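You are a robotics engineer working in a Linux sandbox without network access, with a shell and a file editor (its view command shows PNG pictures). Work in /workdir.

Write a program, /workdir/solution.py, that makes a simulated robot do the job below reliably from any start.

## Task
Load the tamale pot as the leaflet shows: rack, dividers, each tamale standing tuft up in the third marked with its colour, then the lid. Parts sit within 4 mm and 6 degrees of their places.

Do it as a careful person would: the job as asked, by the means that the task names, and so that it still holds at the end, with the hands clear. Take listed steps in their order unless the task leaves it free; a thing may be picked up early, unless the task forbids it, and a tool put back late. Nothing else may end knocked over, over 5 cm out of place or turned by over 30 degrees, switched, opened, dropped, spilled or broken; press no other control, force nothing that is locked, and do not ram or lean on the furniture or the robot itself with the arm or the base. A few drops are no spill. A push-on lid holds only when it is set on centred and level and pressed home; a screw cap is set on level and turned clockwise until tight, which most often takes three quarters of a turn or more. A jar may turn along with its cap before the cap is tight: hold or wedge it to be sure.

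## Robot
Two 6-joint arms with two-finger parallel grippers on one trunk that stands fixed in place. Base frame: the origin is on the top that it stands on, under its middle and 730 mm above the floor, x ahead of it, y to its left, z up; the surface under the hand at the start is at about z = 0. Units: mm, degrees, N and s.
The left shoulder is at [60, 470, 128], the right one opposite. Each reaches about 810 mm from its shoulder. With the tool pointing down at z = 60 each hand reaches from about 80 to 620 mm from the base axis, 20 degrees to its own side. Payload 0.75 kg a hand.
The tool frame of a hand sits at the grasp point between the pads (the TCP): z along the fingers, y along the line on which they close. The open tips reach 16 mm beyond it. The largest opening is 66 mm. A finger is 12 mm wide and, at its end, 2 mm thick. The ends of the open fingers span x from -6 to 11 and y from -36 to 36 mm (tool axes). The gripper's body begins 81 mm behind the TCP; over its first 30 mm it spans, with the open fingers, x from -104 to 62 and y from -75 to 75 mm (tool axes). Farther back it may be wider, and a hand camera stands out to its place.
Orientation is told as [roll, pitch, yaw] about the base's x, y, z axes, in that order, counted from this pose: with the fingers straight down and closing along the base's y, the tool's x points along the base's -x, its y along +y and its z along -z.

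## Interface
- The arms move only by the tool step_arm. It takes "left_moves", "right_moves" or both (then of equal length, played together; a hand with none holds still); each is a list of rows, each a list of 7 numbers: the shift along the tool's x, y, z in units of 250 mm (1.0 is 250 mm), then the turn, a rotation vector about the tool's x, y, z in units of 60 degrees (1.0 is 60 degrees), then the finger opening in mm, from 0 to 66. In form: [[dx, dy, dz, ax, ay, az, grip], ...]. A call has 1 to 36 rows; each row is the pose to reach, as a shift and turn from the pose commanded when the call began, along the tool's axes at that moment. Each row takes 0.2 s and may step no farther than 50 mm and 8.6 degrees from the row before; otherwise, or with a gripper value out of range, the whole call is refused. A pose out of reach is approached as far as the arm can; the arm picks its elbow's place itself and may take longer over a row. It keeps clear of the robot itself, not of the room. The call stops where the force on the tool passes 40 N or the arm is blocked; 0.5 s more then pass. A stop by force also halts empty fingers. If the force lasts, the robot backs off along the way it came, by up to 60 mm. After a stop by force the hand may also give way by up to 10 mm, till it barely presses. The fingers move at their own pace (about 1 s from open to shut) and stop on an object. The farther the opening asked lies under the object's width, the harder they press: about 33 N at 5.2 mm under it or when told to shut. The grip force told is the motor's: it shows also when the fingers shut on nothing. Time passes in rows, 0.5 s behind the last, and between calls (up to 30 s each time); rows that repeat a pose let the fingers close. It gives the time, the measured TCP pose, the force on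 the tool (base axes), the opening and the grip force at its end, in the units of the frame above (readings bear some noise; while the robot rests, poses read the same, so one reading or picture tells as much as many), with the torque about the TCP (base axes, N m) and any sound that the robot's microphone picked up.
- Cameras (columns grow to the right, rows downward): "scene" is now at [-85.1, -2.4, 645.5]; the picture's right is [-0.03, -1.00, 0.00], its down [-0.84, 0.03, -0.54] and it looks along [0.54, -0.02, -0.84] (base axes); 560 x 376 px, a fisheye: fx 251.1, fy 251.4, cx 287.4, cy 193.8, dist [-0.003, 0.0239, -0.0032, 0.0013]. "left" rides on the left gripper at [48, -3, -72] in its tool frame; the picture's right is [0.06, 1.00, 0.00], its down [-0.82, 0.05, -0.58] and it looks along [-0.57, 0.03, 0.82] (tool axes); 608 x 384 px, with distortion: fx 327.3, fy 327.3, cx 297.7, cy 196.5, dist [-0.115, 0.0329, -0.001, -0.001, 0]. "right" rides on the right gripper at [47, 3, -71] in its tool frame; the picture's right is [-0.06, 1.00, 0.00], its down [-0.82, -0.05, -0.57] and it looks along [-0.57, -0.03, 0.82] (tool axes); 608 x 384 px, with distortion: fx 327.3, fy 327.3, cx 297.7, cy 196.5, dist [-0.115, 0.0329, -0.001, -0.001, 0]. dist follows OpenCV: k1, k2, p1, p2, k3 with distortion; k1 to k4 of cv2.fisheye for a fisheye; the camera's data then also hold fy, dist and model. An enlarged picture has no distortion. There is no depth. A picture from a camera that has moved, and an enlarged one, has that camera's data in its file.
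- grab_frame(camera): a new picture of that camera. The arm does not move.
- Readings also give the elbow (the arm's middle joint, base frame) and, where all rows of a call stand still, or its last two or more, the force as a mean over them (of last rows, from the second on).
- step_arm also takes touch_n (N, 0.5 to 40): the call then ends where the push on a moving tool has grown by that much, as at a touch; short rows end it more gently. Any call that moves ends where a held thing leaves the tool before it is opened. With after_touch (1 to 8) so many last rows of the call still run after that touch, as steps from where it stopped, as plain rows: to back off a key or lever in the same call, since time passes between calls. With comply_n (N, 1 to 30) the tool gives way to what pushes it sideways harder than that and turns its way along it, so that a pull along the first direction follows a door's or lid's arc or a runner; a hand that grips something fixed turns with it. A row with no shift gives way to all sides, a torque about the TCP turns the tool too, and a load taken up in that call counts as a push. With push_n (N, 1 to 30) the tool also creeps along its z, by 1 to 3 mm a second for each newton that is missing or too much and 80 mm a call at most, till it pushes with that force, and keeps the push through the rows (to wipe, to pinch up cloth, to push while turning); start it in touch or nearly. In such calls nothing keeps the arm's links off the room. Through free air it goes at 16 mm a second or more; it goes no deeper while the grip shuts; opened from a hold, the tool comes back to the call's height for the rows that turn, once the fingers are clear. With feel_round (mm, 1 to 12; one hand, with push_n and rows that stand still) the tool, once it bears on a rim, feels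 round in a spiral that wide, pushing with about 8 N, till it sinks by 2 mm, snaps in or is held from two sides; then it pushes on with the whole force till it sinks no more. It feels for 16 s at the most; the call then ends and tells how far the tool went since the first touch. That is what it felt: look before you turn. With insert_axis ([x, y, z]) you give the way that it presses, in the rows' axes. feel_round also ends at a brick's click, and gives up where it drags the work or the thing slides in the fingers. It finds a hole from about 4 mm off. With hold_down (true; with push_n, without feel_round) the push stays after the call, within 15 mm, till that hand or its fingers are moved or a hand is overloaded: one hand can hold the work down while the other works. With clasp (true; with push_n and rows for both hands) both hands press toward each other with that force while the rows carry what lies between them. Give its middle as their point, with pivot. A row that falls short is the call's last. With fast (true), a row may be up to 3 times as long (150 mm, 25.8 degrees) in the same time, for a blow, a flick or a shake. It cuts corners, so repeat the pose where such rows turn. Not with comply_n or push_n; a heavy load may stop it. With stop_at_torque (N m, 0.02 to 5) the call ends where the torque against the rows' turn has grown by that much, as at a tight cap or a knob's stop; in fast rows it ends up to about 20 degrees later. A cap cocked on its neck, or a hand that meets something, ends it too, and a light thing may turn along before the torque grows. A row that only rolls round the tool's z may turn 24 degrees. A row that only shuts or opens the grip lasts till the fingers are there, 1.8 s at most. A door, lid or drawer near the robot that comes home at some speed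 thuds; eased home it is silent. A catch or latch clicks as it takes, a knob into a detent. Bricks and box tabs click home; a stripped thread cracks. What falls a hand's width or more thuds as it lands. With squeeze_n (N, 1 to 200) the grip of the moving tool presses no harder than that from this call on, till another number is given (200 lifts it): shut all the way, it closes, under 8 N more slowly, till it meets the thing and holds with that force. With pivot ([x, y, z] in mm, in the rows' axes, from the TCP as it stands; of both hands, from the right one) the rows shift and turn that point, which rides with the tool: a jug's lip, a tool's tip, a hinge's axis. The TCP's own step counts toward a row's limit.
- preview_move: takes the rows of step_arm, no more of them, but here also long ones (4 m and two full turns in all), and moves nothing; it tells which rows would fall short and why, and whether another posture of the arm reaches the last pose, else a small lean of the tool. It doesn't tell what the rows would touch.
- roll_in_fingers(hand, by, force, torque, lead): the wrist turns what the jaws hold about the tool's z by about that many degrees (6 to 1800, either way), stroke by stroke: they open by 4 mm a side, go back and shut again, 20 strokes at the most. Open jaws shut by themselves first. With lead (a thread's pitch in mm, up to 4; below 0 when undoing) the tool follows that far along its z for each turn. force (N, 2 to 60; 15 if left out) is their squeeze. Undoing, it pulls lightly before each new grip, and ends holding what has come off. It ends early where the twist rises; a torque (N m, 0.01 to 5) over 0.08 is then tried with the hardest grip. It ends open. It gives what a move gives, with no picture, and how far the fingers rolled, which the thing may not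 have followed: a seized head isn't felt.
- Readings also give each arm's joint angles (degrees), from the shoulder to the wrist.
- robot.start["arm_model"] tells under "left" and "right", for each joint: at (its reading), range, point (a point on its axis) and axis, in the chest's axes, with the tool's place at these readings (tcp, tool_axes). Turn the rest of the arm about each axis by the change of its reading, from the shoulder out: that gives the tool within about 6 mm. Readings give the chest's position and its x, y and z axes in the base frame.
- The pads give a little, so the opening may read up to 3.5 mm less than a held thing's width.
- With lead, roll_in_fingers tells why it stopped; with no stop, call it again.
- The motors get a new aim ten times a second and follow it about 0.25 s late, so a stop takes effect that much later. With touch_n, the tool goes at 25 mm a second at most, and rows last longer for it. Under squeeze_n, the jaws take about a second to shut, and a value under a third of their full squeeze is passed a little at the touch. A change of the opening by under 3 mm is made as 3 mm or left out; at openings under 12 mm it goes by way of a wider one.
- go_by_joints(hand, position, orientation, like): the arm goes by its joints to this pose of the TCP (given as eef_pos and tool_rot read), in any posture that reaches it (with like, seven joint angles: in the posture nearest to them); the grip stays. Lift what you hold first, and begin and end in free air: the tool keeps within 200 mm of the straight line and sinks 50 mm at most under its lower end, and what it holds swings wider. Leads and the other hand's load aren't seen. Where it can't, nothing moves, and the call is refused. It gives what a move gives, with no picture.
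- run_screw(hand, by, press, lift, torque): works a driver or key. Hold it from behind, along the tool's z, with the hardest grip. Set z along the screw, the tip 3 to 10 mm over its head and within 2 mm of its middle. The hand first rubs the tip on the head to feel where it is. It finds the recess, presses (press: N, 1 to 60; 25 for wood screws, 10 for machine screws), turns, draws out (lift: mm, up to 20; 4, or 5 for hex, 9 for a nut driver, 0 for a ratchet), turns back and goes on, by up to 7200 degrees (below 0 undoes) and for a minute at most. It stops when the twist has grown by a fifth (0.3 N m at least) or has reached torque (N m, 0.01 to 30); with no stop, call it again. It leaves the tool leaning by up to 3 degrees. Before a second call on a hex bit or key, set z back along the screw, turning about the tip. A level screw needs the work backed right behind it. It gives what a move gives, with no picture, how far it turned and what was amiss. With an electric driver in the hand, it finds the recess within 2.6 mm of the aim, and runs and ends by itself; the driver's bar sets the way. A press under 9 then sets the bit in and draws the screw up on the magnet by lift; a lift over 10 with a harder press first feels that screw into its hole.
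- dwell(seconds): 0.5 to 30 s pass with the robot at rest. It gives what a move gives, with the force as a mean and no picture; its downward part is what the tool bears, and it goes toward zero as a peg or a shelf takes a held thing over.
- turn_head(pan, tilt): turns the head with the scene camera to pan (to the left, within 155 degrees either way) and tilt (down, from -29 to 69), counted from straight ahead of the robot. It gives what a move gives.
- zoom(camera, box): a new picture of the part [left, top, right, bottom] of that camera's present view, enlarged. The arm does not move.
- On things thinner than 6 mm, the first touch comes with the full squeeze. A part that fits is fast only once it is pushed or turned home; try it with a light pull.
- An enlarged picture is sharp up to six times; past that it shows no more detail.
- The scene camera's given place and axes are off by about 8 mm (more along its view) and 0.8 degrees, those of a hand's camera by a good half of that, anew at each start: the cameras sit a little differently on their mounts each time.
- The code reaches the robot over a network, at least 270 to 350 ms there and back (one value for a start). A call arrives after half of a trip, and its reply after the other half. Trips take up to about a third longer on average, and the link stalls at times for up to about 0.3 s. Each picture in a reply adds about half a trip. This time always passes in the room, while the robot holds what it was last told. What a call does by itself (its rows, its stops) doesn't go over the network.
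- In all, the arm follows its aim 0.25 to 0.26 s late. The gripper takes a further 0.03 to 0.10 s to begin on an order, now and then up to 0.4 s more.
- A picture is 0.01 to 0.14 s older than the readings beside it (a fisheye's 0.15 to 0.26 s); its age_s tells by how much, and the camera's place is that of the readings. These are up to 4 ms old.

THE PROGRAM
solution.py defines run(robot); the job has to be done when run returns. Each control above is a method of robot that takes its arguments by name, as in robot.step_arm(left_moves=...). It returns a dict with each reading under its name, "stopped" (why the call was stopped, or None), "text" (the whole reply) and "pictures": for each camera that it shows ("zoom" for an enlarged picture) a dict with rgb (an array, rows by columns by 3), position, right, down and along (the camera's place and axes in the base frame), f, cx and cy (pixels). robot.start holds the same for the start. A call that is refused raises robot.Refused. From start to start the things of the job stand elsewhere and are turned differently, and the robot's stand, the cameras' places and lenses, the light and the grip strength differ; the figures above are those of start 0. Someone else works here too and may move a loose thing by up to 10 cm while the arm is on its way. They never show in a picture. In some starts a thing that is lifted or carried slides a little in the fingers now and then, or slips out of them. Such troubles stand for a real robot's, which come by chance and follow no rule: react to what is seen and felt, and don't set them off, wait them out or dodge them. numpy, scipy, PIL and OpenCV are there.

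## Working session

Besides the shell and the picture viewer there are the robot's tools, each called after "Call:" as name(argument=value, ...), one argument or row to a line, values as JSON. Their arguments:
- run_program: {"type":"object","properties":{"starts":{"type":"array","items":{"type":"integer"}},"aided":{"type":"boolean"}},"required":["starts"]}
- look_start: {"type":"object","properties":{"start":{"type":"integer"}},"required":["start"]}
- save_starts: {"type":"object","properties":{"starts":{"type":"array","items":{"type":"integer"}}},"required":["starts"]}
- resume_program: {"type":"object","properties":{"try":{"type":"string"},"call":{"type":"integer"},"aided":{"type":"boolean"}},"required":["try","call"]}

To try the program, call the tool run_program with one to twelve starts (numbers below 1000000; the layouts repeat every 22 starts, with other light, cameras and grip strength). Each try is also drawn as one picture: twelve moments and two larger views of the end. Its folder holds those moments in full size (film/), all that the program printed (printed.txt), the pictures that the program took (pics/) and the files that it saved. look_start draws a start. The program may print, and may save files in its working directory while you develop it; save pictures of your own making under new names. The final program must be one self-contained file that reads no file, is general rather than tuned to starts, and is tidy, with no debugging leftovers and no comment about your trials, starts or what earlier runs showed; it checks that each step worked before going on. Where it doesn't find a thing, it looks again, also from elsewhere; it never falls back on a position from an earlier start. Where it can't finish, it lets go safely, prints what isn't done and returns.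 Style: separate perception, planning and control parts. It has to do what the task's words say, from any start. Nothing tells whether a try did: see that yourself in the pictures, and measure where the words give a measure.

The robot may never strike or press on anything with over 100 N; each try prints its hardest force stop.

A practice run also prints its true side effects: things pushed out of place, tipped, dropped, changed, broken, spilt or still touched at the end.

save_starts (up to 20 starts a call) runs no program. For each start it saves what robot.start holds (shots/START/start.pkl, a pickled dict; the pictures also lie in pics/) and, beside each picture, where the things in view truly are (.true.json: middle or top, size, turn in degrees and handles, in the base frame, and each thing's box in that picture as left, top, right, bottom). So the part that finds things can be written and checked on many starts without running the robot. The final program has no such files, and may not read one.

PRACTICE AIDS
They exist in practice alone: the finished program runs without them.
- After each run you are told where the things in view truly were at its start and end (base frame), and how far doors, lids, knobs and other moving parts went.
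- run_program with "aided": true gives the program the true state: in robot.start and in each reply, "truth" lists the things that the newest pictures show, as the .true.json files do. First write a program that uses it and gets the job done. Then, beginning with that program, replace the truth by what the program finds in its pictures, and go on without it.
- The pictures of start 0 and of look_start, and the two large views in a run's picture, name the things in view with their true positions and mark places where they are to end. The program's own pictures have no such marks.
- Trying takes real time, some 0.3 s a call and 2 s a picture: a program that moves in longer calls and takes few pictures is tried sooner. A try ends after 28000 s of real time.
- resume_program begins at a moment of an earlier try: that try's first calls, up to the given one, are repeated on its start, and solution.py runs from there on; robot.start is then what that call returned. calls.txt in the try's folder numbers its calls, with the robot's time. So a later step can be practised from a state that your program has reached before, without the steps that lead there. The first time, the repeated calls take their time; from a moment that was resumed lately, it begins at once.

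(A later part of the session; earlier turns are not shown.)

```bash
cd /workdir; cat src/60_ctrl.py src/70_rig.py src/80_scout.py
```

```text
# ======================================================================================
# Control
# ======================================================================================

FAST, SLOW = 220.0, 70.0    # mm a second


def read_pose(readings, hand):
    angles = Rotation.from_euler("xyz", readings[f"{hand}_tool_rot"], degrees=True)
    return make_pose(angles.as_matrix() @ FINGERS_DOWN, readings[f"{hand}_eef_pos"])


class Arm:
    """Moves one arm along true joint angles, making up for reading errors, sag and friction."""

    # How far each joint's aim has to lead it. The rows: always, for each 300 mm that the elbow
    # stands out from the shoulder, and for each 300 mm that the tool stands out from the wrist.
    SAG = np.array([[0, -0.57, -0.44, 0, -0.03, 0], [0, -0.8, 0, 0, 0, 0], [0, 0, -0.29, 0, -0.22, 0]])
    FRICTION = np.array([[0.17, 0.51, 0.42, 0.19, 0.24, 0.18], [0, 0.48, 0, 0, 0, 0], [0, 0, 0, 0, 0, 0]])

    def __init__(self, robot, name, calibration):
        self.robot, self.name, self.calibration = robot, name, calibration
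        self.read_chain = calibration.chains[name]
        self.bias = np.zeros(6)
        self.note(robot.start)
        self.lose_aim()
        self.opening = self.width
        self.part, self.grasp = None, np.eye(4)

    def note(self, readings):
        self.read = self.read_chain.joints(read_pose(readings, self.name))
        self.width, self.force = readings[f"{self.name}_grip_width"], np.array(readings[f"{self.name}_wrist_force"])

    @property
    def chain(self):
        return self.calibration.true_chain(self.name)

    @property
    def joints(self):
        return self.read + self.chain.offsets

    @property
    def pose(self):
        return self.chain.pose(self.joints)

    @property
    def held_pose(self):
        return self.pose @ inv(self.grasp)

    def leads(self, joints, ways):
        """How far the aim has to lead the joints when they turn these ways (-1, 0 or 1)."""
        elbow, wrist, tool = self.read_chain.links(joints)
        out = unit((wrist - self.read_chain.shoulder) * [1, 1, 0]) / 300
        spans = (elbow - self.read_chain.shoulder, place_of(tool) - wrist)
        levers = np.stack([np.ones(out.shape[:-1]), *((span * out).sum(-1) for span in spans)], -1)
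        return levers @ self.SAG + ways * (levers @ self.FRICTION) + self.bias

    def lose_aim(self):
        """Rows count from the robot's own aim. Where that is not known, reckon it from the readings."""
        self.aim, self.anchored = self.read_chain.pose(self.read + self.leads(self.read, 0)), False

    def anchor(self):
        """Give the robot an aim outright, at the place where the arm is. The tool has to be free."""
        self.lose_aim()
        angles = Rotation.from_matrix(self.aim[:3, :3] @ FINGERS_DOWN).as_euler("xyz", degrees=True)
        with contextlib.suppress(self.robot.Refused):
            self.note(self.robot.go_by_joints(hand=self.name, position=place_of(self.aim).tolist(), orientation=angles.tolist(),
                                              like=np.insert(self.read, 2, 0.0).tolist()))
            self.anchored = True

    def send(self, aims, **options):
        for first in range(0, len(aims), 36):
            some = aims[first:first + 36]
            rows = [[*step, self.opening] for step in (to_step(inv(self.aim) @ some) / np.repeat([250, 60], 3)).tolist()]
            try:
                readings = self.robot.step_arm(**{f"{self.name}_moves": rows}, **options)
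            except self.robot.Refused as refusal:
                raise Trouble(f"the {self.name} arm refused a move: {refusal}") from refusal
            self.note(readings)
            self.aim = some[-1]
            if readings["stopped"] or "out of reach" in readings["text"]:
                self.lose_aim()
                raise Trouble(f"the {self.name} arm did not get through: {readings['stopped'] or 'out of reach'}")

    def follow(self, path, speed, free=True):
        """Pass through a dense list of joint angles, at up to `speed` mm a second, easing in and out.

        A move that is `free` of any touch shows how far the leads are off.
        """
        goals, ways = [self.read], [np.zeros(6)]
        for joints in path - self.chain.offsets:
            moves = np.abs(joints - goals[-1]) > 0.06
            ways.append(np.where(moves, np.sign(joints - goals[-1]), ways[-1]))
            goals.append(np.where(moves, joints, goals[-1]))
        aims = goals + self.leads(np.array(goals), np.array(ways))
        aims[0] = self.read_chain.joints(self.aim)
        poses = self.read_chain.pose(aims)
        steps = to_step(inv(poses[:-1]) @ poses[1:])
        rows = np.max([norm(steps[:, :3]) / (0.2 * speed), norm(steps[:, 3:]) / 7.5, np.abs(np.diff(aims, axis=0)).max(1) / 9], 0)
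        gone = np.concatenate([[0], np.cumsum(rows + 1e-6)])
        count = int(np.ceil(gone[-1] + 1.5)) if gone[-1] > 1 else 1
        pace = np.minimum(np.minimum(np.arange(1, count + 1), np.arange(count, 0, -1)) / 2.2, 1)
        marks = gone[-1] * np.cumsum(pace) / pace.sum()
        self.send(self.read_chain.pose(np.column_stack([np.interp(marks, gone, column) for column in aims.T])))
        if free:
            self.bias += 0.2 * np.clip(goals[-1] - self.read, -0.5, 0.5) * np.abs(ways[-1])

    def straight(self, goal, speed, free=True):
        self.follow(straight_way(self.chain, self.pose, goal)[1:], speed, free)

    def settle(self, goal, within):
        """Bring what the hand holds, or else the tool, to a pose. A degree counts as a millimetre."""
        for _ in range(4):
            if norm(to_step(inv(goal) @ self.held_pose) * [1, 1, 0.4, 1, 1, 1]) < within:
                break
            self.straight(goal @ self.grasp, SLOW)

    def grip(self, opening, **options):
        self.opening = float(np.clip(opening, 0, 66))
        self.send(np.array([self.aim] * 2), **options)


class Eyes:
    """Takes pictures and gives them their calibrated poses."""

    def __init__(self, robot, calibration):
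        self.robot, self.calibration = robot, calibration
        self.scene = None

    def placed(self, view):
        view.pose = self.calibration.camera_pose(view.camera, view.told)
        return view

    def grab(self, camera):
        return self.placed(View(camera, self.robot.grab_frame(camera=camera)["pictures"][camera]))

    def overview(self, pan, tilt):
        self.robot.turn_head(pan=pan, tilt=tilt)
        self.scene = self.grab("scene")
        return self.scene

    def from_hand(self, arm):
        view = self.grab(arm.name)
        for finger in finger_edges(arm.width, np.linspace(FINGERTIP, -55, 13)):
            view.hide(apply(arm.pose, finger.reshape(-1, 3)))
        return view

    def zoom(self, point, span):
        """An enlarged scene picture, about `span` mm wide at a point."""
        scene, point = self.placed(self.scene), np.asarray(point, float)
        half = min(span / 2 * scene.scale(point), scene.size.min() / 2 - 1)
        middle = np.clip(scene.project(point), half, scene.size - half)
        box = np.round([*(middle - half), *(middle + half)]).astype(int).tolist()
        return self.placed(View("scene", self.robot.zoom(camera="scene", box=box)["pictures"]["zoom"]))


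class Rig:
    """The arms and the eyes, and what is known of the work place."""

    def __init__(self, robot):
        start = robot.start
        chains = {hand: Chain(start["arm_model"][hand], np.array(start["chest position"])) for hand in HANDS}
        mounts = {hand: inv(read_pose(start, hand)) @ told_pose(start["pictures"][hand]) for hand in HANDS}
        self.calibration = Calibration(chains, mounts)
        self.arms = {hand: Arm(robot, hand, self.calibration) for hand in HANDS}
        self.eyes = Eyes(robot, self.calibration)
        self.world = World(robot_solids([chain.shoulder for chain in chains.values()]))

    @property
    def chains(self):
        return {hand: arm.chain for hand, arm in self.arms.items()}

    def way(self, arm, goal):
        load = upward = None
        if arm.part:
            spheres = arm.part.shape.balls
            load, upward = balls(apply(inv(arm.grasp), spheres[:, :3]), spheres[:, 3]), arm.grasp[2, :3]
        return plan_way(self.world.solids(), arm.chain, arm.joints, goal, max(arm.width, arm.opening), load, upward)

    def travel(self, arm, goal):
        if not arm.anchored:
            arm.anchor()
        legs = self.way(arm, goal)
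        if legs is None:
            raise Trouble(f"the {arm.name} arm finds no free way")
        for leg in legs:
            arm.follow(leg[1:], FAST)

    def park(self, but=None):
        """Bring the hands high to the sides, out of each other's way and out of the picture."""
        for hand, arm in self.arms.items():
            goal = shift(300, HANDS[hand] * 560, 340) @ pointing(HANDS[hand] * 20, 10)
            if arm is not but and norm(place_of(arm.pose - goal)) > 60:
                self.travel(arm, goal)

    def look(self, arm, point, heading, lean, spin, distance):
        """A picture of a point from a hand that stays above all things, or None where it cannot get."""
        side = HANDS[arm.name]
        tool = pointing(-side * heading, lean, -side * spin)
        goal = shift(point - apply(tool @ self.calibration.mount(arm.name), np.array([0, -0.3, 1]) * distance)) @ tool
        goal[2, 3] = max(goal[2, 3], 225)
        if arm.chain.slack(arm.chain.joints(goal)) < 0 or self.way(arm, goal) is None:
            return None
        self.park(but=arm)
        self.travel(arm, goal)
        return self.eyes.from_hand(arm)


# ======================================================================================
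# The job: finding out how things stand
# ======================================================================================

# Looks from a hand: heading, lean and spin of the tool, and the camera's distance.
MARK_LOOKS = ((60, 15, 0, 230), (60, 12, 65, 190), (60, 12, -65, 190), (85, 35, -20, 240), (35, 35, 20, 240),
              (60, 25, 0, 150), (60, 28, 100, 230), (60, 28, -100, 230))
INSIDE_LOOKS = ((60, 10, 75, 170), (60, 28, 0, 170), (60, 10, -75, 170))
TILES = grid([90, 290, 490], [-390, -130, 130, 390], [40])    # the middles of enlarged pictures of the table
# How far a part may be from where it is thought to be, along and about its own axes.
AT_REST = {"rack": [4, 4, 3, 2, 2, 2], "divider": [1.5, 3, 2, 1.5, 0.3, 1], "lid": [4, 4, 2.5, 1, 1, 0.1],
           "tamale": [4, 4, 2, 0.5, 0.5, 0.1], "lying": [2.5, 4, 4, 4, 1.5, 0.1]}
IN_HAND = {"rack": [3, 3, 3, 4, 4, 2], "divider": [4, 1.5, 4, 1.5, 4, 1], "lid": [3, 3, 3, 4, 4, 0.1],
           "tamale": [3, 3, 3, 4, 4, 0.1]}
IN_SEAT = {"rack": [3, 3, 3, 3, 3, 2], "divider": [2, 3, 3, 3, 3, 2], "lid": [3, 3, 3, 3, 3, 0.1],
           "tamale": [3, 3, 2, 3, 3, 0.1]}


class Scout:
    """Looks at the work place and keeps the knowledge of it up to date."""

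    def __init__(self, rig):
        self.rig, self.world, self.eyes, self.calibration = rig, rig.world, rig.eyes, rig.calibration

    def locate_pot(self):
        world = self.world
        orders = [dict(zip(COLOURS, (180, 60 * side, -60 * side))) for side in (1, -1)]
        for pan, tilt in ((0, 64), (0, 55), (25, 60), (-25, 60)):
            wide = self.eyes.overview(pan, tilt)
            pot, world.thirds = find_pot(wide, (330, 0), 250, np.arange(0, 360, 10), orders)
            if pot is not None:
                view = self.eyes.zoom(apply(pot, MARK_LEVEL * UP), 270)
                fit = self.sight_pot(view, pot, 30)
                if fit:
                    break
        else:
            raise Trouble("the pot is not to be seen")
        self.calibration.first_pot = upright([*place_of(fit.pose)[:2], BOARD_TOP], yaw_of(fit.pose))
        self.calibration.add(view, fit)
        world.pot = self.calibration.pot
        world.board = find_board(self.eyes.placed(wide), world.pot)
        world.seats = leaflet_seats(world.thirds)

    def sight_pot(self, view, guess, radius):
        """The pot's fit in a view whose own pose is in doubt, or None."""
        if radius:
            guess = find_pot(view, place_of(guess), radius, yaw_of(guess) + np.arange(-12, 13, 3), [self.world.thirds])[0]
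        fit = None if guess is None else fit_pot([view], guess, self.world.thirds, [20, 20, 20, 5, 5, 5], 8 if radius else 5)
        return fit if fit and fit.support > 30 else None

    def calibrate(self):
        """Look at the pot's marks with each hand from several postures. Gives the views."""
        views = []
        for arm in self.rig.arms.values():
            seen = 0
            for look in MARK_LOOKS:
                view = self.rig.look(arm, apply(self.world.pot, MARK_LEVEL * UP), *look)
                fit = view and self.sight_pot(view, self.calibration.pot, 0 if seen else 60)
                if fit:
                    seen += 1
                    self.calibration.add(view, fit)
                    views.append(view)
            if seen < 4:
                raise Trouble(f"the {arm.name} hand does not see the pot's marks")
        self.world.pot = self.calibration.pot
        return views

    def track_pot(self, search=False):
        """Follow the pot if it has shifted, or with `search` if it stands elsewhere. Gives the view used."""
        world = self.world
        guess = world.pot
        if search:
            yaws = yaw_of(world.pot) + np.arange(-45, 46, 3)
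            found = find_pot(self.eyes.zoom(apply(guess, MARK_LEVEL * UP), 460), place_of(guess), 130, yaws, [world.thirds])[0]
            guess = guess if found is None else found
        view = self.eyes.zoom(apply(guess, MARK_LEVEL * UP), 270)
        view.screens = [solid for part in world.parts if part.kind == "lid" for solid in part.solids]
        fit = fit_pot([view], guess, world.thirds, [3, 3, 0.05, 0.01, 0.01, 2], 5)
        if fit.support > 25:
            world.move_pot(fit.pose)
        elif not search:
            return self.track_pot(search=True)
        return view

    # ---- outside the pot

    def survey(self, hand_views=()):
        """Find the parts that are not in the pot."""
        world = self.world
        self.rig.park()
        world.board = find_board(self.eyes.placed(self.eyes.scene), self.calibration.pot)
        world.loose = [part for part in world.loose if world.in_pot(part.pose)]
        tiles = [self.eyes.zoom(middle, 380) for middle in TILES]
        self.find_rack(tiles)
        self.find_lid(tiles)
        self.find_dividers(tiles)
        self.find_tamales(tiles)
        self.find_tamales(tiles + [self.eyes.placed(view) for view in hand_views])
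        for hand, point in (("right", apply(shift(place_of(world.pot)), [140, -50, 40])), ("left", apply(shift(place_of(world.pot)), [140, 50, 40]))):
            if any(world.missing(f"{colour} tamale") for colour in COLOURS):
                views = [self.rig.look(self.rig.arms[hand], point, heading, 25, spin, 260) for heading, spin in ((35, 0), (60, 50))]
                self.find_tamales(tiles + list(filter(None, views)))

    def confirm(self, kind, guess, spread, screens=()):
        """Enlarge the place of a likely part, and note the part if it is there."""
        part = Part(kind, guess)
        view = self.eyes.zoom(apply(guess, part.middle), 250)
        part.pose = fit_part([view], part, [guess], spread, 5, self.world.solids() + list(screens))
        if part.pose is not None and not self.world.in_pot(part.pose):
            self.world.loose.append(part)
            return True
        return False

    def find_rack(self, tiles):
        if self.world.missing("rack"):
            found = [find_rack(view, shift(*middle[:2], 6), 170, np.arange(0, 120, 4)) for view, middle in zip(tiles, TILES)]
            any(self.confirm("rack", pose, [6, 6, 5, 5, 5, 3]) for pose in ranked(found, 0.05)[:3])

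    def find_lid(self, tiles):
        if self.world.missing("lid"):
            found = [find_lid(view, shift(*middle[:2], BOARD_TOP), 170) for view, middle in zip(tiles, TILES)]
            any(self.confirm("lid", pose, [8, 8, 3, 3, 3, 0.1]) for pose in ranked(found, 0.6)[:3])

    def find_dividers(self, tiles):
        world = self.world
        if world.missing("divider"):
            found = [entry for view, middle in zip(tiles, TILES) for entry in find_dividers(view, world.board, middle, 190)]
            for pose in ranked(found, 0.7):
                new = all(norm(place_of(pose - part.pose)) > 40 for part in world.loose) and not world.in_pot(pose)
                if new and world.missing("divider") and self.confirm("divider", pose, [4, 4, 0.3, 2, 0.3, 1], [stand_solid(pose)]):
                    world.stands = [stand for stand in world.stands if norm(place_of(stand - pose)) > 30] + [world.loose[-1].pose]

    def find_tamales(self, views):
        world = self.world
        for colour in COLOURS:
            if world.missing(f"{colour} tamale"):
                known = [part.pose for part in world.parts if part.colour == colour]
                found = find_tamales(views, colour, world.pot, world.board, known, world.missing(f"{colour} tamale"))
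                world.loose += [Part("tamale", pose, colour) for pose in found]

    # ---- inside the pot

    def inspect(self):
        """See what is in the pot and whether it sits right. What does not is counted as loose."""
        world = self.world
        self.rig.park()
        world.loose = [part for part in world.loose if not world.in_pot(part.pose)]
        due = [seat for seat in world.seats if seat.part or seat in world.open_seats and seat.visits]
        scene = self.track_pot(search=True)
        if not due or due[-1].kind == "lid" and self.examine(due.pop(), [scene]):
            return
        looks = [self.rig.look(self.rig.arms["right"], apply(world.pot, 110 * UP), *look) for look in INSIDE_LOOKS]
        for seat in due[len(due) > 1:]:
            self.examine(seat, [scene, *filter(None, looks)])

    def examine(self, seat, views):
        """Note whether a part is in its seat or askew near it. Gives whether it was seen at all."""
        world, place = self.world, self.world.pot @ seat.pose
        part, seat.part = Part(seat.kind, place, seat.colour), None
        part.pose = fit_part(views, part, near_seat(views[0], seat.kind, place), IN_SEAT[seat.kind], 6, world.solids())
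        if part.pose is None:
            return False
        distance, angle = off_seat(part, place)
        if distance < (4 if seat.visits < 2 else 6) and angle < 6:
            seat.part = part
        else:
            world.loose.append(part)
        return True
```

```bash
cd /workdir; cat src/90_job.py; cat dev/harness.py dev/p1.py
```

```text
# ======================================================================================
# The job: moving the parts
# ======================================================================================

# The stops on a part's way down into its seat: how far it is drawn in from the wall, and its height.
DESCENTS = {"rack": ((0, 125), (0, 107), (0, 93), (0, 76)), "divider": ((3, 124), (3, 104), (0, 90), (0, 74)),
            "tamale": ((0, 122), (0, 72), (0, 35)), "lid": ((0, 14),)}
ONTO_TABLE = ((0, 15),)
PRESS = 2.0    # how far below its resting place a part is aimed


class Handler:
    """Carries out transfers."""

    def __init__(self, rig, scout):
        self.rig, self.scout, self.world, self.eyes = rig, scout, rig.world, rig.eyes
        self.plan = self.seen_grasp = None

    def transfer(self, plan):
        self.plan, arm = plan, self.rig.arms[plan.hand]
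        self.rig.park(but=arm)
        arm.opening = plan.opening
        self.rig.travel(arm, backed(plan.source @ plan.grasp, STAND_OFF))
        self.scout.track_pot()
        self.take(arm, plan)
        if plan.shape is BY_THE_TUFT:
            self.pull(arm, plan)
        else:
            arm.straight(raised(arm.pose, float(hover_height(self.world, plan.source))), SLOW)
            self.put(arm, plan)
        self.release(arm)
        self.check(arm, plan)

    def take(self, arm, plan):
        """Close in on the part under the eye of the hand's camera, and grip it."""
        part, world, start = plan.part, self.world, arm.pose
        spread = IN_SEAT[part.kind] if world.in_pot(part.pose) else AT_REST["lying" if part.lies else part.kind]
        try:
            for distance in (0.4 * STAND_OFF, 0):
                seen = fit_part([self.eyes.from_hand(arm)], part, [plan.source], spread, 6, world.solids(part))
                if seen is None:
                    raise Trouble(f"the {part.name} is not where it was")
                plan.source = seen
                arm.straight(backed(seen @ plan.grasp, distance), SLOW)
            arm.settle(plan.source @ plan.grasp, 1.8)
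            arm.grip(0, squeeze_n=plan.shape.squeeze)
            if not max(plan.shape.width - 7, 0.3) < arm.width < plan.shape.width + 5:
                raise Trouble(f"the fingers did not get hold of the {part.name}")
        except Trouble:
            world.failed.append(plan.source @ plan.grasp)
            arm.grip(plan.opening)
            arm.straight(start, SLOW)
            raise
        world.loose.remove(part)
        arm.part, arm.grasp = part, inv(plan.source) @ arm.pose

    def holds(self, arm):
        return arm.width > max(self.plan.shape.width / 2 - 1, 0.3)

    def pull(self, arm, plan):
        tool = shift(place_of(plan.target @ plan.grasp - arm.pose) * [1, 1, 0]) @ arm.pose
        for goal in (raised(arm.pose, 6), raised(tool, 6), tool):
            arm.straight(goal, SLOW, free=False)

    def see_load(self, arm, views):
        """The grasp as the pictures show it."""
        part, pose = arm.part, arm.held_pose
        if not self.holds(arm):
            raise Trouble(f"the {part.name} has slipped out of the fingers")
        slides = shift(0, 0, PINCH) @ turn("y", [0, -12, 12, -24, 24]) @ shift(0, 0, -PINCH)
        guesses = [raised(arm.pose @ slide @ inv(arm.grasp), -drop) for drop in (0, 9) for slide in slides]
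        seen = fit_part(views, part, guesses, IN_HAND[part.kind], 7, self.world.solids())
        return None if seen is None else inv(seen) @ arm.pose

    def measure_load(self, arm):
        """Measure how the part sits in the fingers, and note how the hand's camera alone sees it."""
        views = [self.eyes.zoom(apply(arm.held_pose, 20 * UP), 270), self.eyes.from_hand(arm)]
        grasp = self.see_load(arm, views)
        if grasp is None:
            raise Trouble(f"the {arm.part.name} does not sit in the fingers as it should")
        arm.grasp = grasp
        self.seen_grasp = self.see_load(arm, views[1:])

    def has_slid(self, arm):
        grasp = self.see_load(arm, [self.eyes.from_hand(arm)])
        if grasp is None or self.seen_grasp is None:
            return False
        slide = to_step(self.seen_grasp @ inv(grasp))
        return norm(slide[:3]) > 6 or norm(slide[3:5]) > 5

    def target(self, plan):
        """Where the part is to go, with the pot as it stands now."""
        if not plan.seat:
            return plan.target
        place = self.world.pot @ plan.seat.pose
        return min(place @ plan.shape.alike, key=lambda pose: norm(pose[:3, 0] - plan.target[:3, 0]))

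    def put(self, arm, plan):
        """Bring the part over its place, measure it there and lower it; where it catches, begin anew."""
        world, part = self.world, plan.part
        hover = float(hover_height(world, plan.target)) + 5
        for _ in range(4):
            above = raised(self.target(plan), hover)
            self.rig.travel(arm, self.showing(arm, above) @ arm.grasp)
            self.measure_load(arm)
            if part.kind == "divider":
                self.rig.travel(arm, above @ arm.grasp)
            if self.lower(arm, self.target(plan), DESCENTS[part.kind] if plan.seat else ONTO_TABLE):
                return
            arm.straight(raised(arm.pose, place_of(above - arm.held_pose)[2]), SLOW, free=False)
            self.scout.track_pot()
        raise Trouble(f"the {part.name} does not go into its place")

    def showing(self, arm, pose):
        """A pose near the given one in which the scene camera sees a divider's face."""
        if arm.part.kind != "divider" or abs(pose[0, 1]) > 0.5:
            return pose
        middle = shift(place_of(self.world.pot))
        return min(middle @ turn("z", [-60, 60]) @ inv(middle) @ pose,
                   key=lambda turned: np.abs(arm.chain.joints(turned @ arm.grasp)[3:]).sum())

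    def lower(self, arm, target, stops):
        """Lower the part stop by stop. Gives whether it came down without catching or sliding."""
        inwards = unit(place_of(self.world.pot - target) * [1, 1, 0])
        for inset, height in (*stops, (0, -PRESS)):
            goal = shift(inset * inwards + height * UP) @ target
            arm.straight(goal @ arm.grasp, SLOW, free=height > 0)
            lag = place_of(arm.held_pose)[2] - max(place_of(goal)[2], place_of(target)[2])
            if lag > 8 or lag > 4.5 and arm.force[2] > 7:
                return False
            if height > 0:
                arm.settle(goal, 1.5)
                if self.has_slid(arm):
                    return False
        return True

    def release(self, arm):
        """Open the fingers just enough, and back away along them."""
        part = arm.part
        arm.grip(arm.width + SNUG)
        part.pose, arm.part, arm.grasp = arm.held_pose, None, np.eye(4)
        self.world.loose.append(part)
        arm.straight(backed(arm.pose, 0.4 * STAND_OFF), SLOW, free=False)
        arm.opening = max(arm.opening, self.plan.opening)
        arm.straight(backed(arm.pose, 0.6 * STAND_OFF), FAST)

    def check(self, arm, plan):
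        """See that the part has stayed where it was put."""
        world, part, place = self.world, plan.part, self.target(plan)
        spread = IN_SEAT[part.kind] if plan.seat else AT_REST["lying" if part.lies else part.kind]
        guess = place if plan.shape is not BY_THE_TUFT else part.pose
        seen = fit_part([self.eyes.from_hand(arm)], part, [guess], spread, 6, world.solids(part))
        if seen is None:
            raise Trouble(f"the {part.name} is not seen where it was put")
        part.pose = seen
        if plan.seat:
            distance, angle = off_seat(part, place)
            if distance > 7 or angle > 7:
                raise Trouble(f"the {part.name} does not sit right")
            world.loose.remove(part)
            part.pose, plan.seat.part = blend(place, seen, [0.5])[0], part

    def let_go(self):
        """Empty the hand: what it still holds goes back to where it came from."""
        arm = self.plan and self.rig.arms[self.plan.hand]
        if not arm or not arm.part:
            return
        if not self.holds(arm):
            arm.part, arm.grasp = None, np.eye(4)
            return
        source = self.plan.source
        if self.plan.shape is not BY_THE_TUFT:
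            self.rig.travel(arm, raised(source, float(hover_height(self.world, source))) @ arm.grasp)
            with contextlib.suppress(Trouble):
                self.measure_load(arm)
            for height in (25, 15, 5, -PRESS):
                arm.straight(raised(source, height) @ arm.grasp, SLOW, free=False)
                if place_of(arm.held_pose - source)[2] > height + 6:
                    break
        self.release(arm)


class Job:
    """Takes the leaflet's steps in their order, and looks anew after each setback."""

    MOST_SETBACKS, MOST_TRANSFERS = 12, 60

    def __init__(self, robot):
        self.rig = Rig(robot)
        self.world, self.scout = self.rig.world, Scout(self.rig)
        self.handler = Handler(self.rig, self.scout)
        self.transfers = 0

    def begin(self):
        self.rig.park()
        self.scout.locate_pot()
        self.scout.survey(self.scout.calibrate())

    def resume(self):
        self.handler.let_go()
        self.scout.inspect()
        self.scout.survey()

    def load(self):
        """Fill the open seats. The contents are inspected before the lid goes on, and the lid after."""
        world = self.world
        while world.open_seats:
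            plan = next_transfer(world, self.rig.chains)
            self.transfers += 1
            if plan is None or self.transfers > self.MOST_TRANSFERS:
                raise Trouble(f"no {world.open_seats[0].name} is within reach")
            if plan.seat:
                plan.seat.visits += 1
            self.handler.transfer(plan)
            if plan.seat and all(seat.kind == "lid" for seat in world.open_seats):
                self.scout.inspect()

    def run(self):
        for _ in range(self.MOST_SETBACKS):
            try:
                (self.resume if self.world.parts else self.begin)()
                self.load()
                break
            except Trouble as trouble:
                print("Setback:", trouble)
        for step in (self.handler.let_go, self.rig.park):
            with contextlib.suppress(Trouble):
                step()
        left = [seat.name for seat in self.world.seats if not seat.part] if self.world.seats else ["everything"]
        print("Not done, not in place: " + ", ".join(left) if left else "Done: the pot is loaded and the lid is on.")


def run(robot):
    Job(robot).run()


# ---- development harness (not part of the final program) ----
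import pickle, time, traceback, os, sys, builtins
LOG = dict(views=[], fits=[], moves=[], worlds=[])
np.set_printoptions(suppress=True, linewidth=220, precision=1)
_out = None
def dbg(*a):
    print(*a, file=_out, flush=True)
class Spy:
    def __init__(self, robot):
        self._r = robot; self.start = robot.start; self.Refused = robot.Refused; self.truth = []; self.n = 0; self.clock = 0; self.last = robot.start
    def __getattr__(self, name):
        f = getattr(self._r, name)
        def call(**kw):
            self.n += 1
            try: r = f(**kw)
            except self.Refused as e:
                dbg('   [call %d %s refused: %s]' % (self.n, name, str(e)[:200])); raise
            if 'clock' in r: self.clock = r['clock']; self.last = r
            if r.get('pictures'):
                self.truth = r.get('truth') or []
                for k, p in r['pictures'].items():
                    q = dict(p); ok, q['rgb'] = cv2.imencode('.jpg', p['rgb'][..., ::-1], [cv2.IMWRITE_JPEG_QUALITY, 95, cv2.IMWRITE_JPEG_SAMPLING_FACTOR, cv2.IMWRITE_JPEG_SAMPLING_FACTOR_444])
                    LOG['views'].append(dict(n=self.n, camera=kw.get('camera'), kind=k, pic=q, truth=r.get('truth'), width={h: self.last[h + '_grip_width'] for h in ('left', 'right')}))
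            if r.get('stopped'): dbg('   [call %d stopped: %s]' % (self.n, r['stopped']))
            for line in r['text'].split('\n'):
                if any(w in line for w in ('sound', 'heard', 'microphone', 'short')): dbg('   [call %d: %s]' % (self.n, line[:200]))
            return r
        return call
POT_TRUE = upright([332, -2, 9], 0)
MID = dict(rack=54, divider=49, tamale=50, lid=21.5)
def vs_truth(rig, spy, part, pose):
    Q = POT_TRUE @ inv(rig.calibration.pot) @ pose; c = apply(Q, [0, 0, MID[part.kind]])
    T = [t for t in spy.truth if t['name'].endswith(part.kind) and (part.colour or '') in t['name']]
    if not T: return 'at %s no truth' % c
    t = min(T, key=lambda t: norm(c - t['centre']))
    yaw = '' if part.kind in ('tamale', 'lid') else ' dyaw %.1f' % wrap(yaw_of(Q) - t['yaw'] - (90 if part.kind == 'rack' else 0), 120 if part.kind == 'rack' else 180)
    return 'true %s err %s tilt %.1f/%s%s' % (np.array(t['centre']), c - t['centre'], tilt_of(Q), t['tilt'], yaw)
def wrap_method(cls, name, after=None, before=None):
    f = getattr(cls, name)
    def g(self, *a, **k):
        if before: before(self, *a, **k)
        r = f(self, *a, **k)
        if after: after(self, r, *a, **k)
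        return r
    setattr(cls, name, g)
def plain(x):
    if isinstance(x, (list, tuple)): return type(x)(plain(y) for y in x)
    if isinstance(x, dict): return {k: plain(v) for k, v in x.items()}
    if isinstance(x, Seat): return dict(kind=x.kind, colour=x.colour, pose=x.pose, part=plain(x.part), visits=x.visits)
    if hasattr(x, '__dict__'): return dict(_cls=type(x).__name__, **{k: plain(v) for k, v in x.__dict__.items()})
    return x
_run = run
def run(robot):
    global _out, fit_part, fit_pose, fit_pot
    _out = open('debug.txt', 'w'); spy = Spy(robot); LOG['start'] = {k: v for k, v in robot.start.items() if k != 'pictures'}
    J = []; LAST = []
    def at(): return '#%d %.0fs' % (spy.n, spy.clock)
    wrap_method(Rig, '__init__', lambda self, r, *a: J.append(self))
    def placed(self, view, *a):
        if not hasattr(view, 'index'): view.index = len(LOG['views']) - 1
        LOG['views'][view.index]['pose'] = view.pose
    wrap_method(Eyes, 'placed', placed)
    def hand(self, view, arm): LOG['views'][view.index]['hidden'] = cv2.imencode('.png', view.hidden)[1]; LOG['views'][view.index]['tool'] = arm.pose
    wrap_method(Eyes, 'from_hand', hand)
    old, old_pose, old_pot = fit_part, fit_pose, fit_pot
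    def fit_pose(*a):
        LAST.append(old_pose(*a)); return LAST[-1]
    def fit_pot(views, guess, *a):
        f = old_pot(views, guess, *a)
        if sys._getframe(1).f_code.co_name != 'sight_pot': dbg(at(), '  pot v%d %d %.2f' % (views[0].index, f.support, f.share), to_step(inv(J[0].calibration.pot) @ f.pose)[[0, 1, 5]])
        return f
    def fit_part(views, part, guesses, spread, rough, screens):
        LAST.clear(); used = []
        def gs():
            for g in guesses: used.append(g); yield g
        pose = old(views, part, gs(), spread, rough, screens); m = shift(0, 0, MID[part.kind]); guess = used[0]
        f = next((f for f in LAST if f.pose is pose), None) or max(LAST, key=lambda f: f.support * f.share)
        caller = sys._getframe(1).f_code.co_name
        if caller == 'see_load': caller = sys._getframe(2).f_code.co_name + str(len(views))
        LOG['fits'].append(dict(n=spy.n, views=[v.index for v in views], kind=part.kind, colour=part.colour, guess=guess, spread=spread, rough=rough, pose=f.pose, ok=pose is not None, share=f.share, support=f.support,
                                pot=J[0].calibration.pot, caller=caller, screens=[(s.pose.astype(np.float32), s.low, s.high, s.halves, s.outer, s.inner) for s in screens]))
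        dbg(at(), '  fit%d' % (len(LOG['fits']) - 1), caller, part.name, '%s%d %.2f x%d' % ('' if pose is not None else 'NONE ', f.support, f.share, len(used)), 'd', to_step(inv(guess @ m) @ f.pose @ m), vs_truth(J[0], spy, part, f.pose))
        return pose
    def surveyed(self, r, *a, **k):
        LOG['cal'] = plain(self.calibration); LOG['worlds'].append((spy.n, plain(self.world))); F = POT_TRUE @ inv(self.calibration.pot)
        dbg(at(), 'SURVEY', '; '.join('%s %s%s' % (p.name, np.round(apply(F @ p.pose, p.middle)).astype(int), ' lies' if tilt_of(p.pose) > 20 else '') for p in self.world.loose), 'MISSING', {s.name for s in self.world.seats if self.world.missing(s.name)} or '-')
    wrap_method(Scout, 'survey', surveyed)
    wrap_method(Scout, 'inspect', lambda self, r: dbg(at(), 'INSPECTED', ''.join('x' if s.part else '.' for s in self.world.seats), [p.name for p in self.world.loose if self.world.in_pot(p.pose)]))
    wrap_method(Handler, 'transfer', None, lambda self, plan: dbg(at(), 'TAKE', plan.part.name, plan.hand, 'PULL' if plan.shape is BY_THE_TUFT else '', 'cost %.1f lean %.0f' % (plan.cost, 180 - tilt_of(plan.grasp)), np.round(place_of(plan.source)), '->', np.round(place_of(plan.target))))
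    wrap_method(Handler, 'lower', lambda self, r, *a: r or dbg(at(), 'RETRY'))
    wrap_method(Arm, 'grip', lambda self, r, *a, **k: dbg(at(), '  grip', '%.0f' % a[0], k, 'width', self.width, 'force', spy.last[self.name + '_grasp_force']))
    wrap_method(Arm, 'straight', lambda self, r, goal, *a, **k: dbg(at(), '    straight z %.0f' % goal[2, 3], 'miss', place_of(self.pose - goal), to_step(self.pose @ inv(goal))[3:], 'w', self.width, 'F', self.force))
    wrap_method(Arm, 'follow', lambda self, r, path, speed, free=True: LOG['moves'].append(dict(n=spy.n, hand=self.name, path=(path - self.chain.offsets)[[0, max(len(path) - 2, 0), -1]], aim=self.read_chain.joints(self.aim), read=self.read, bias=self.bias.copy(), free=free, load=self.part and self.part.kind, force=self.force)))
    wrap_method(Rig, 'travel', lambda self, r, arm, goal, *a, **k: dbg(at(), '    travel', arm.name, np.round(place_of(goal)), 'miss', place_of(arm.pose - goal), 'w', arm.width))
    real = builtins.print
    def echo(*a, **k):
        if 'file' not in k: real(at(), '!!', *a, file=_out, flush=True)
        real(*a, **k)
    globals()['print'] = echo
    try:
        (work if 'work' in globals() else _run)(spy)
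    except Exception:
        dbg(traceback.format_exc()); real(traceback.format_exc()[-600:])
    finally:
        dbg(at(), 'end')
        with open('log.pkl', 'wb') as f: pickle.dump(LOG, f)
from lg import *
import json
class Old(Chain): pass
C=cals(); cal=C[RUNS[1]]
chains={}
for h,c in cal.chains.items(): c.read_shoulder=c.shoulder; c.offsets=np.zeros(6); chains[h]=c
def truth_of(n):
    T=[]
    for f in glob.glob(f'/workdir/shots/{n}/pics/*.true.json'):
        d=json.load(open(f)); d=d if isinstance(d,list) else d.get('things',d)
        for t in d:
            if not any(u['name']==t['name'] and norm(np.array(u['centre'])-t['centre'])<10 for u in T): T.append(t)
    return T
def world_of(T):
    w=World(robot_solids([c.shoulder for c in chains.values()]),POT_TRUE,dict(pink=180,red=60,green=-60),upright([337,-2,0]))
    w.seats=leaflet_seats(w.thirds)
    for t in T:
        c=np.array(t['centre'],float)
        if 'rack' in t['name']: w.loose.append(Part('rack',upright(c-[0,0,54],t['yaw']+90)))
        elif 'lid' in t['name']: w.loose.append(Part('lid',upright(c-[0,0,21.5])))
        elif 'divider' in t['name']: w.loose.append(Part('divider',upright(c-[0,0,49]))); w.stands.append(w.loose[-1].pose)
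        elif t['name'].endswith('tamale'): w.loose.append(Part('tamale',tamale_truth(t),t['name'].split()[0]))
    for c in COLOURS:
        if w.missing(c+' tamale'): w.loose.append(Part('tamale',shift(470,0,9),c))
    return w
PARK={h:shift(300,sg*560,340)@pointing(sg*20,10) for h,sg in (('left',1),('right',-1))}
def sim(n,verbose=True,noisy=False):
    rng=np.random.default_rng(n); CH={h:c.corrected(rng.normal(0,1,6)*[.7,.5,.5,2.5,2,2.5],rng.normal(0,1,3)*[3,3,1]) if noisy else c for h,c in chains.items()}
    w=world_of(truth_of(n%22)); rng.shuffle(w.loose); q={h:CH[h].joints(PARK[h]) for h in CH}; t00=time.time(); worst=0; moves=0
    while w.open_seats and moves<30:
        t0=time.time(); pl=next_transfer(w,CH); moves+=1
        if not pl: print(n,'NO PLAN',[(p.name,place_of(p.pose)) for p in w.loose]); break
        p=pl.part; ch=CH[pl.hand]; t1=time.time()
        a=pl.source@pl.grasp; b=pl.target@pl.grasp; sh=pl.shape; pull=sh is BY_THE_TUFT
        w1=plan_way(w.solids(),ch,q[pl.hand],backed(a,STAND_OFF),pl.opening)
        load=balls(apply(inv(pl.grasp),sh.balls[:,:3]),sh.balls[:,3])
        w2=[] if pull else plan_way(w.solids(p),ch,ch.joints(raised(a,35)),raised(b,hover_height(w,pl.target)),sh.width,load,pl.grasp[2,:3])
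        ga=arm_clearance(w.solids(),ch,ch.joints(a)[None],pl.opening)[0]; gb=arm_clearance(w.solids(p),ch,ch.joints(b)[None],sh.width+SNUG)[0]
        def ws(x): return 'NOWAY' if x is None else '/'.join(str(len(l)) for l in x)
        worst=max(worst,pl.cost)
        if verbose or w1 is None or w2 is None or pl.cost>10 or pull or (not pl.seat and (tilt_of(pl.target)>45 or not p.lies)): print(n,'%-12s %-5s %s cost %.1f lean %3.0f roll %.0f op %d'%(p.name,pl.hand,'PULL' if pull else 'seat' if pl.seat else 'lay' if tilt_of(pl.target)>45 else 'stand',pl.cost,180-tilt_of(pl.grasp),np.degrees(np.arcsin(abs(a[2,1]))),pl.opening),np.round(place_of(pl.source)),'%.1f'%ga,'->',np.round(place_of(pl.target)),'%.1f'%gb,ws(w1),ws(w2),'%.1f %.1f'%(t1-t0,time.time()-t1))
        p.pose=pl.target; q[pl.hand]=ch.joints(backed(b,STAND_OFF))
        if pl.seat: w.loose.remove(p); pl.seat.part=p
    print(n,'done %d moves %.0fs worst %.1f'%(moves,time.time()-t00,worst),flush=True)
if __name__=='__main__':
    for n in sys.argv[2:]: sim(int(n),sys.argv[1]=='v',int(n)>=22)
```

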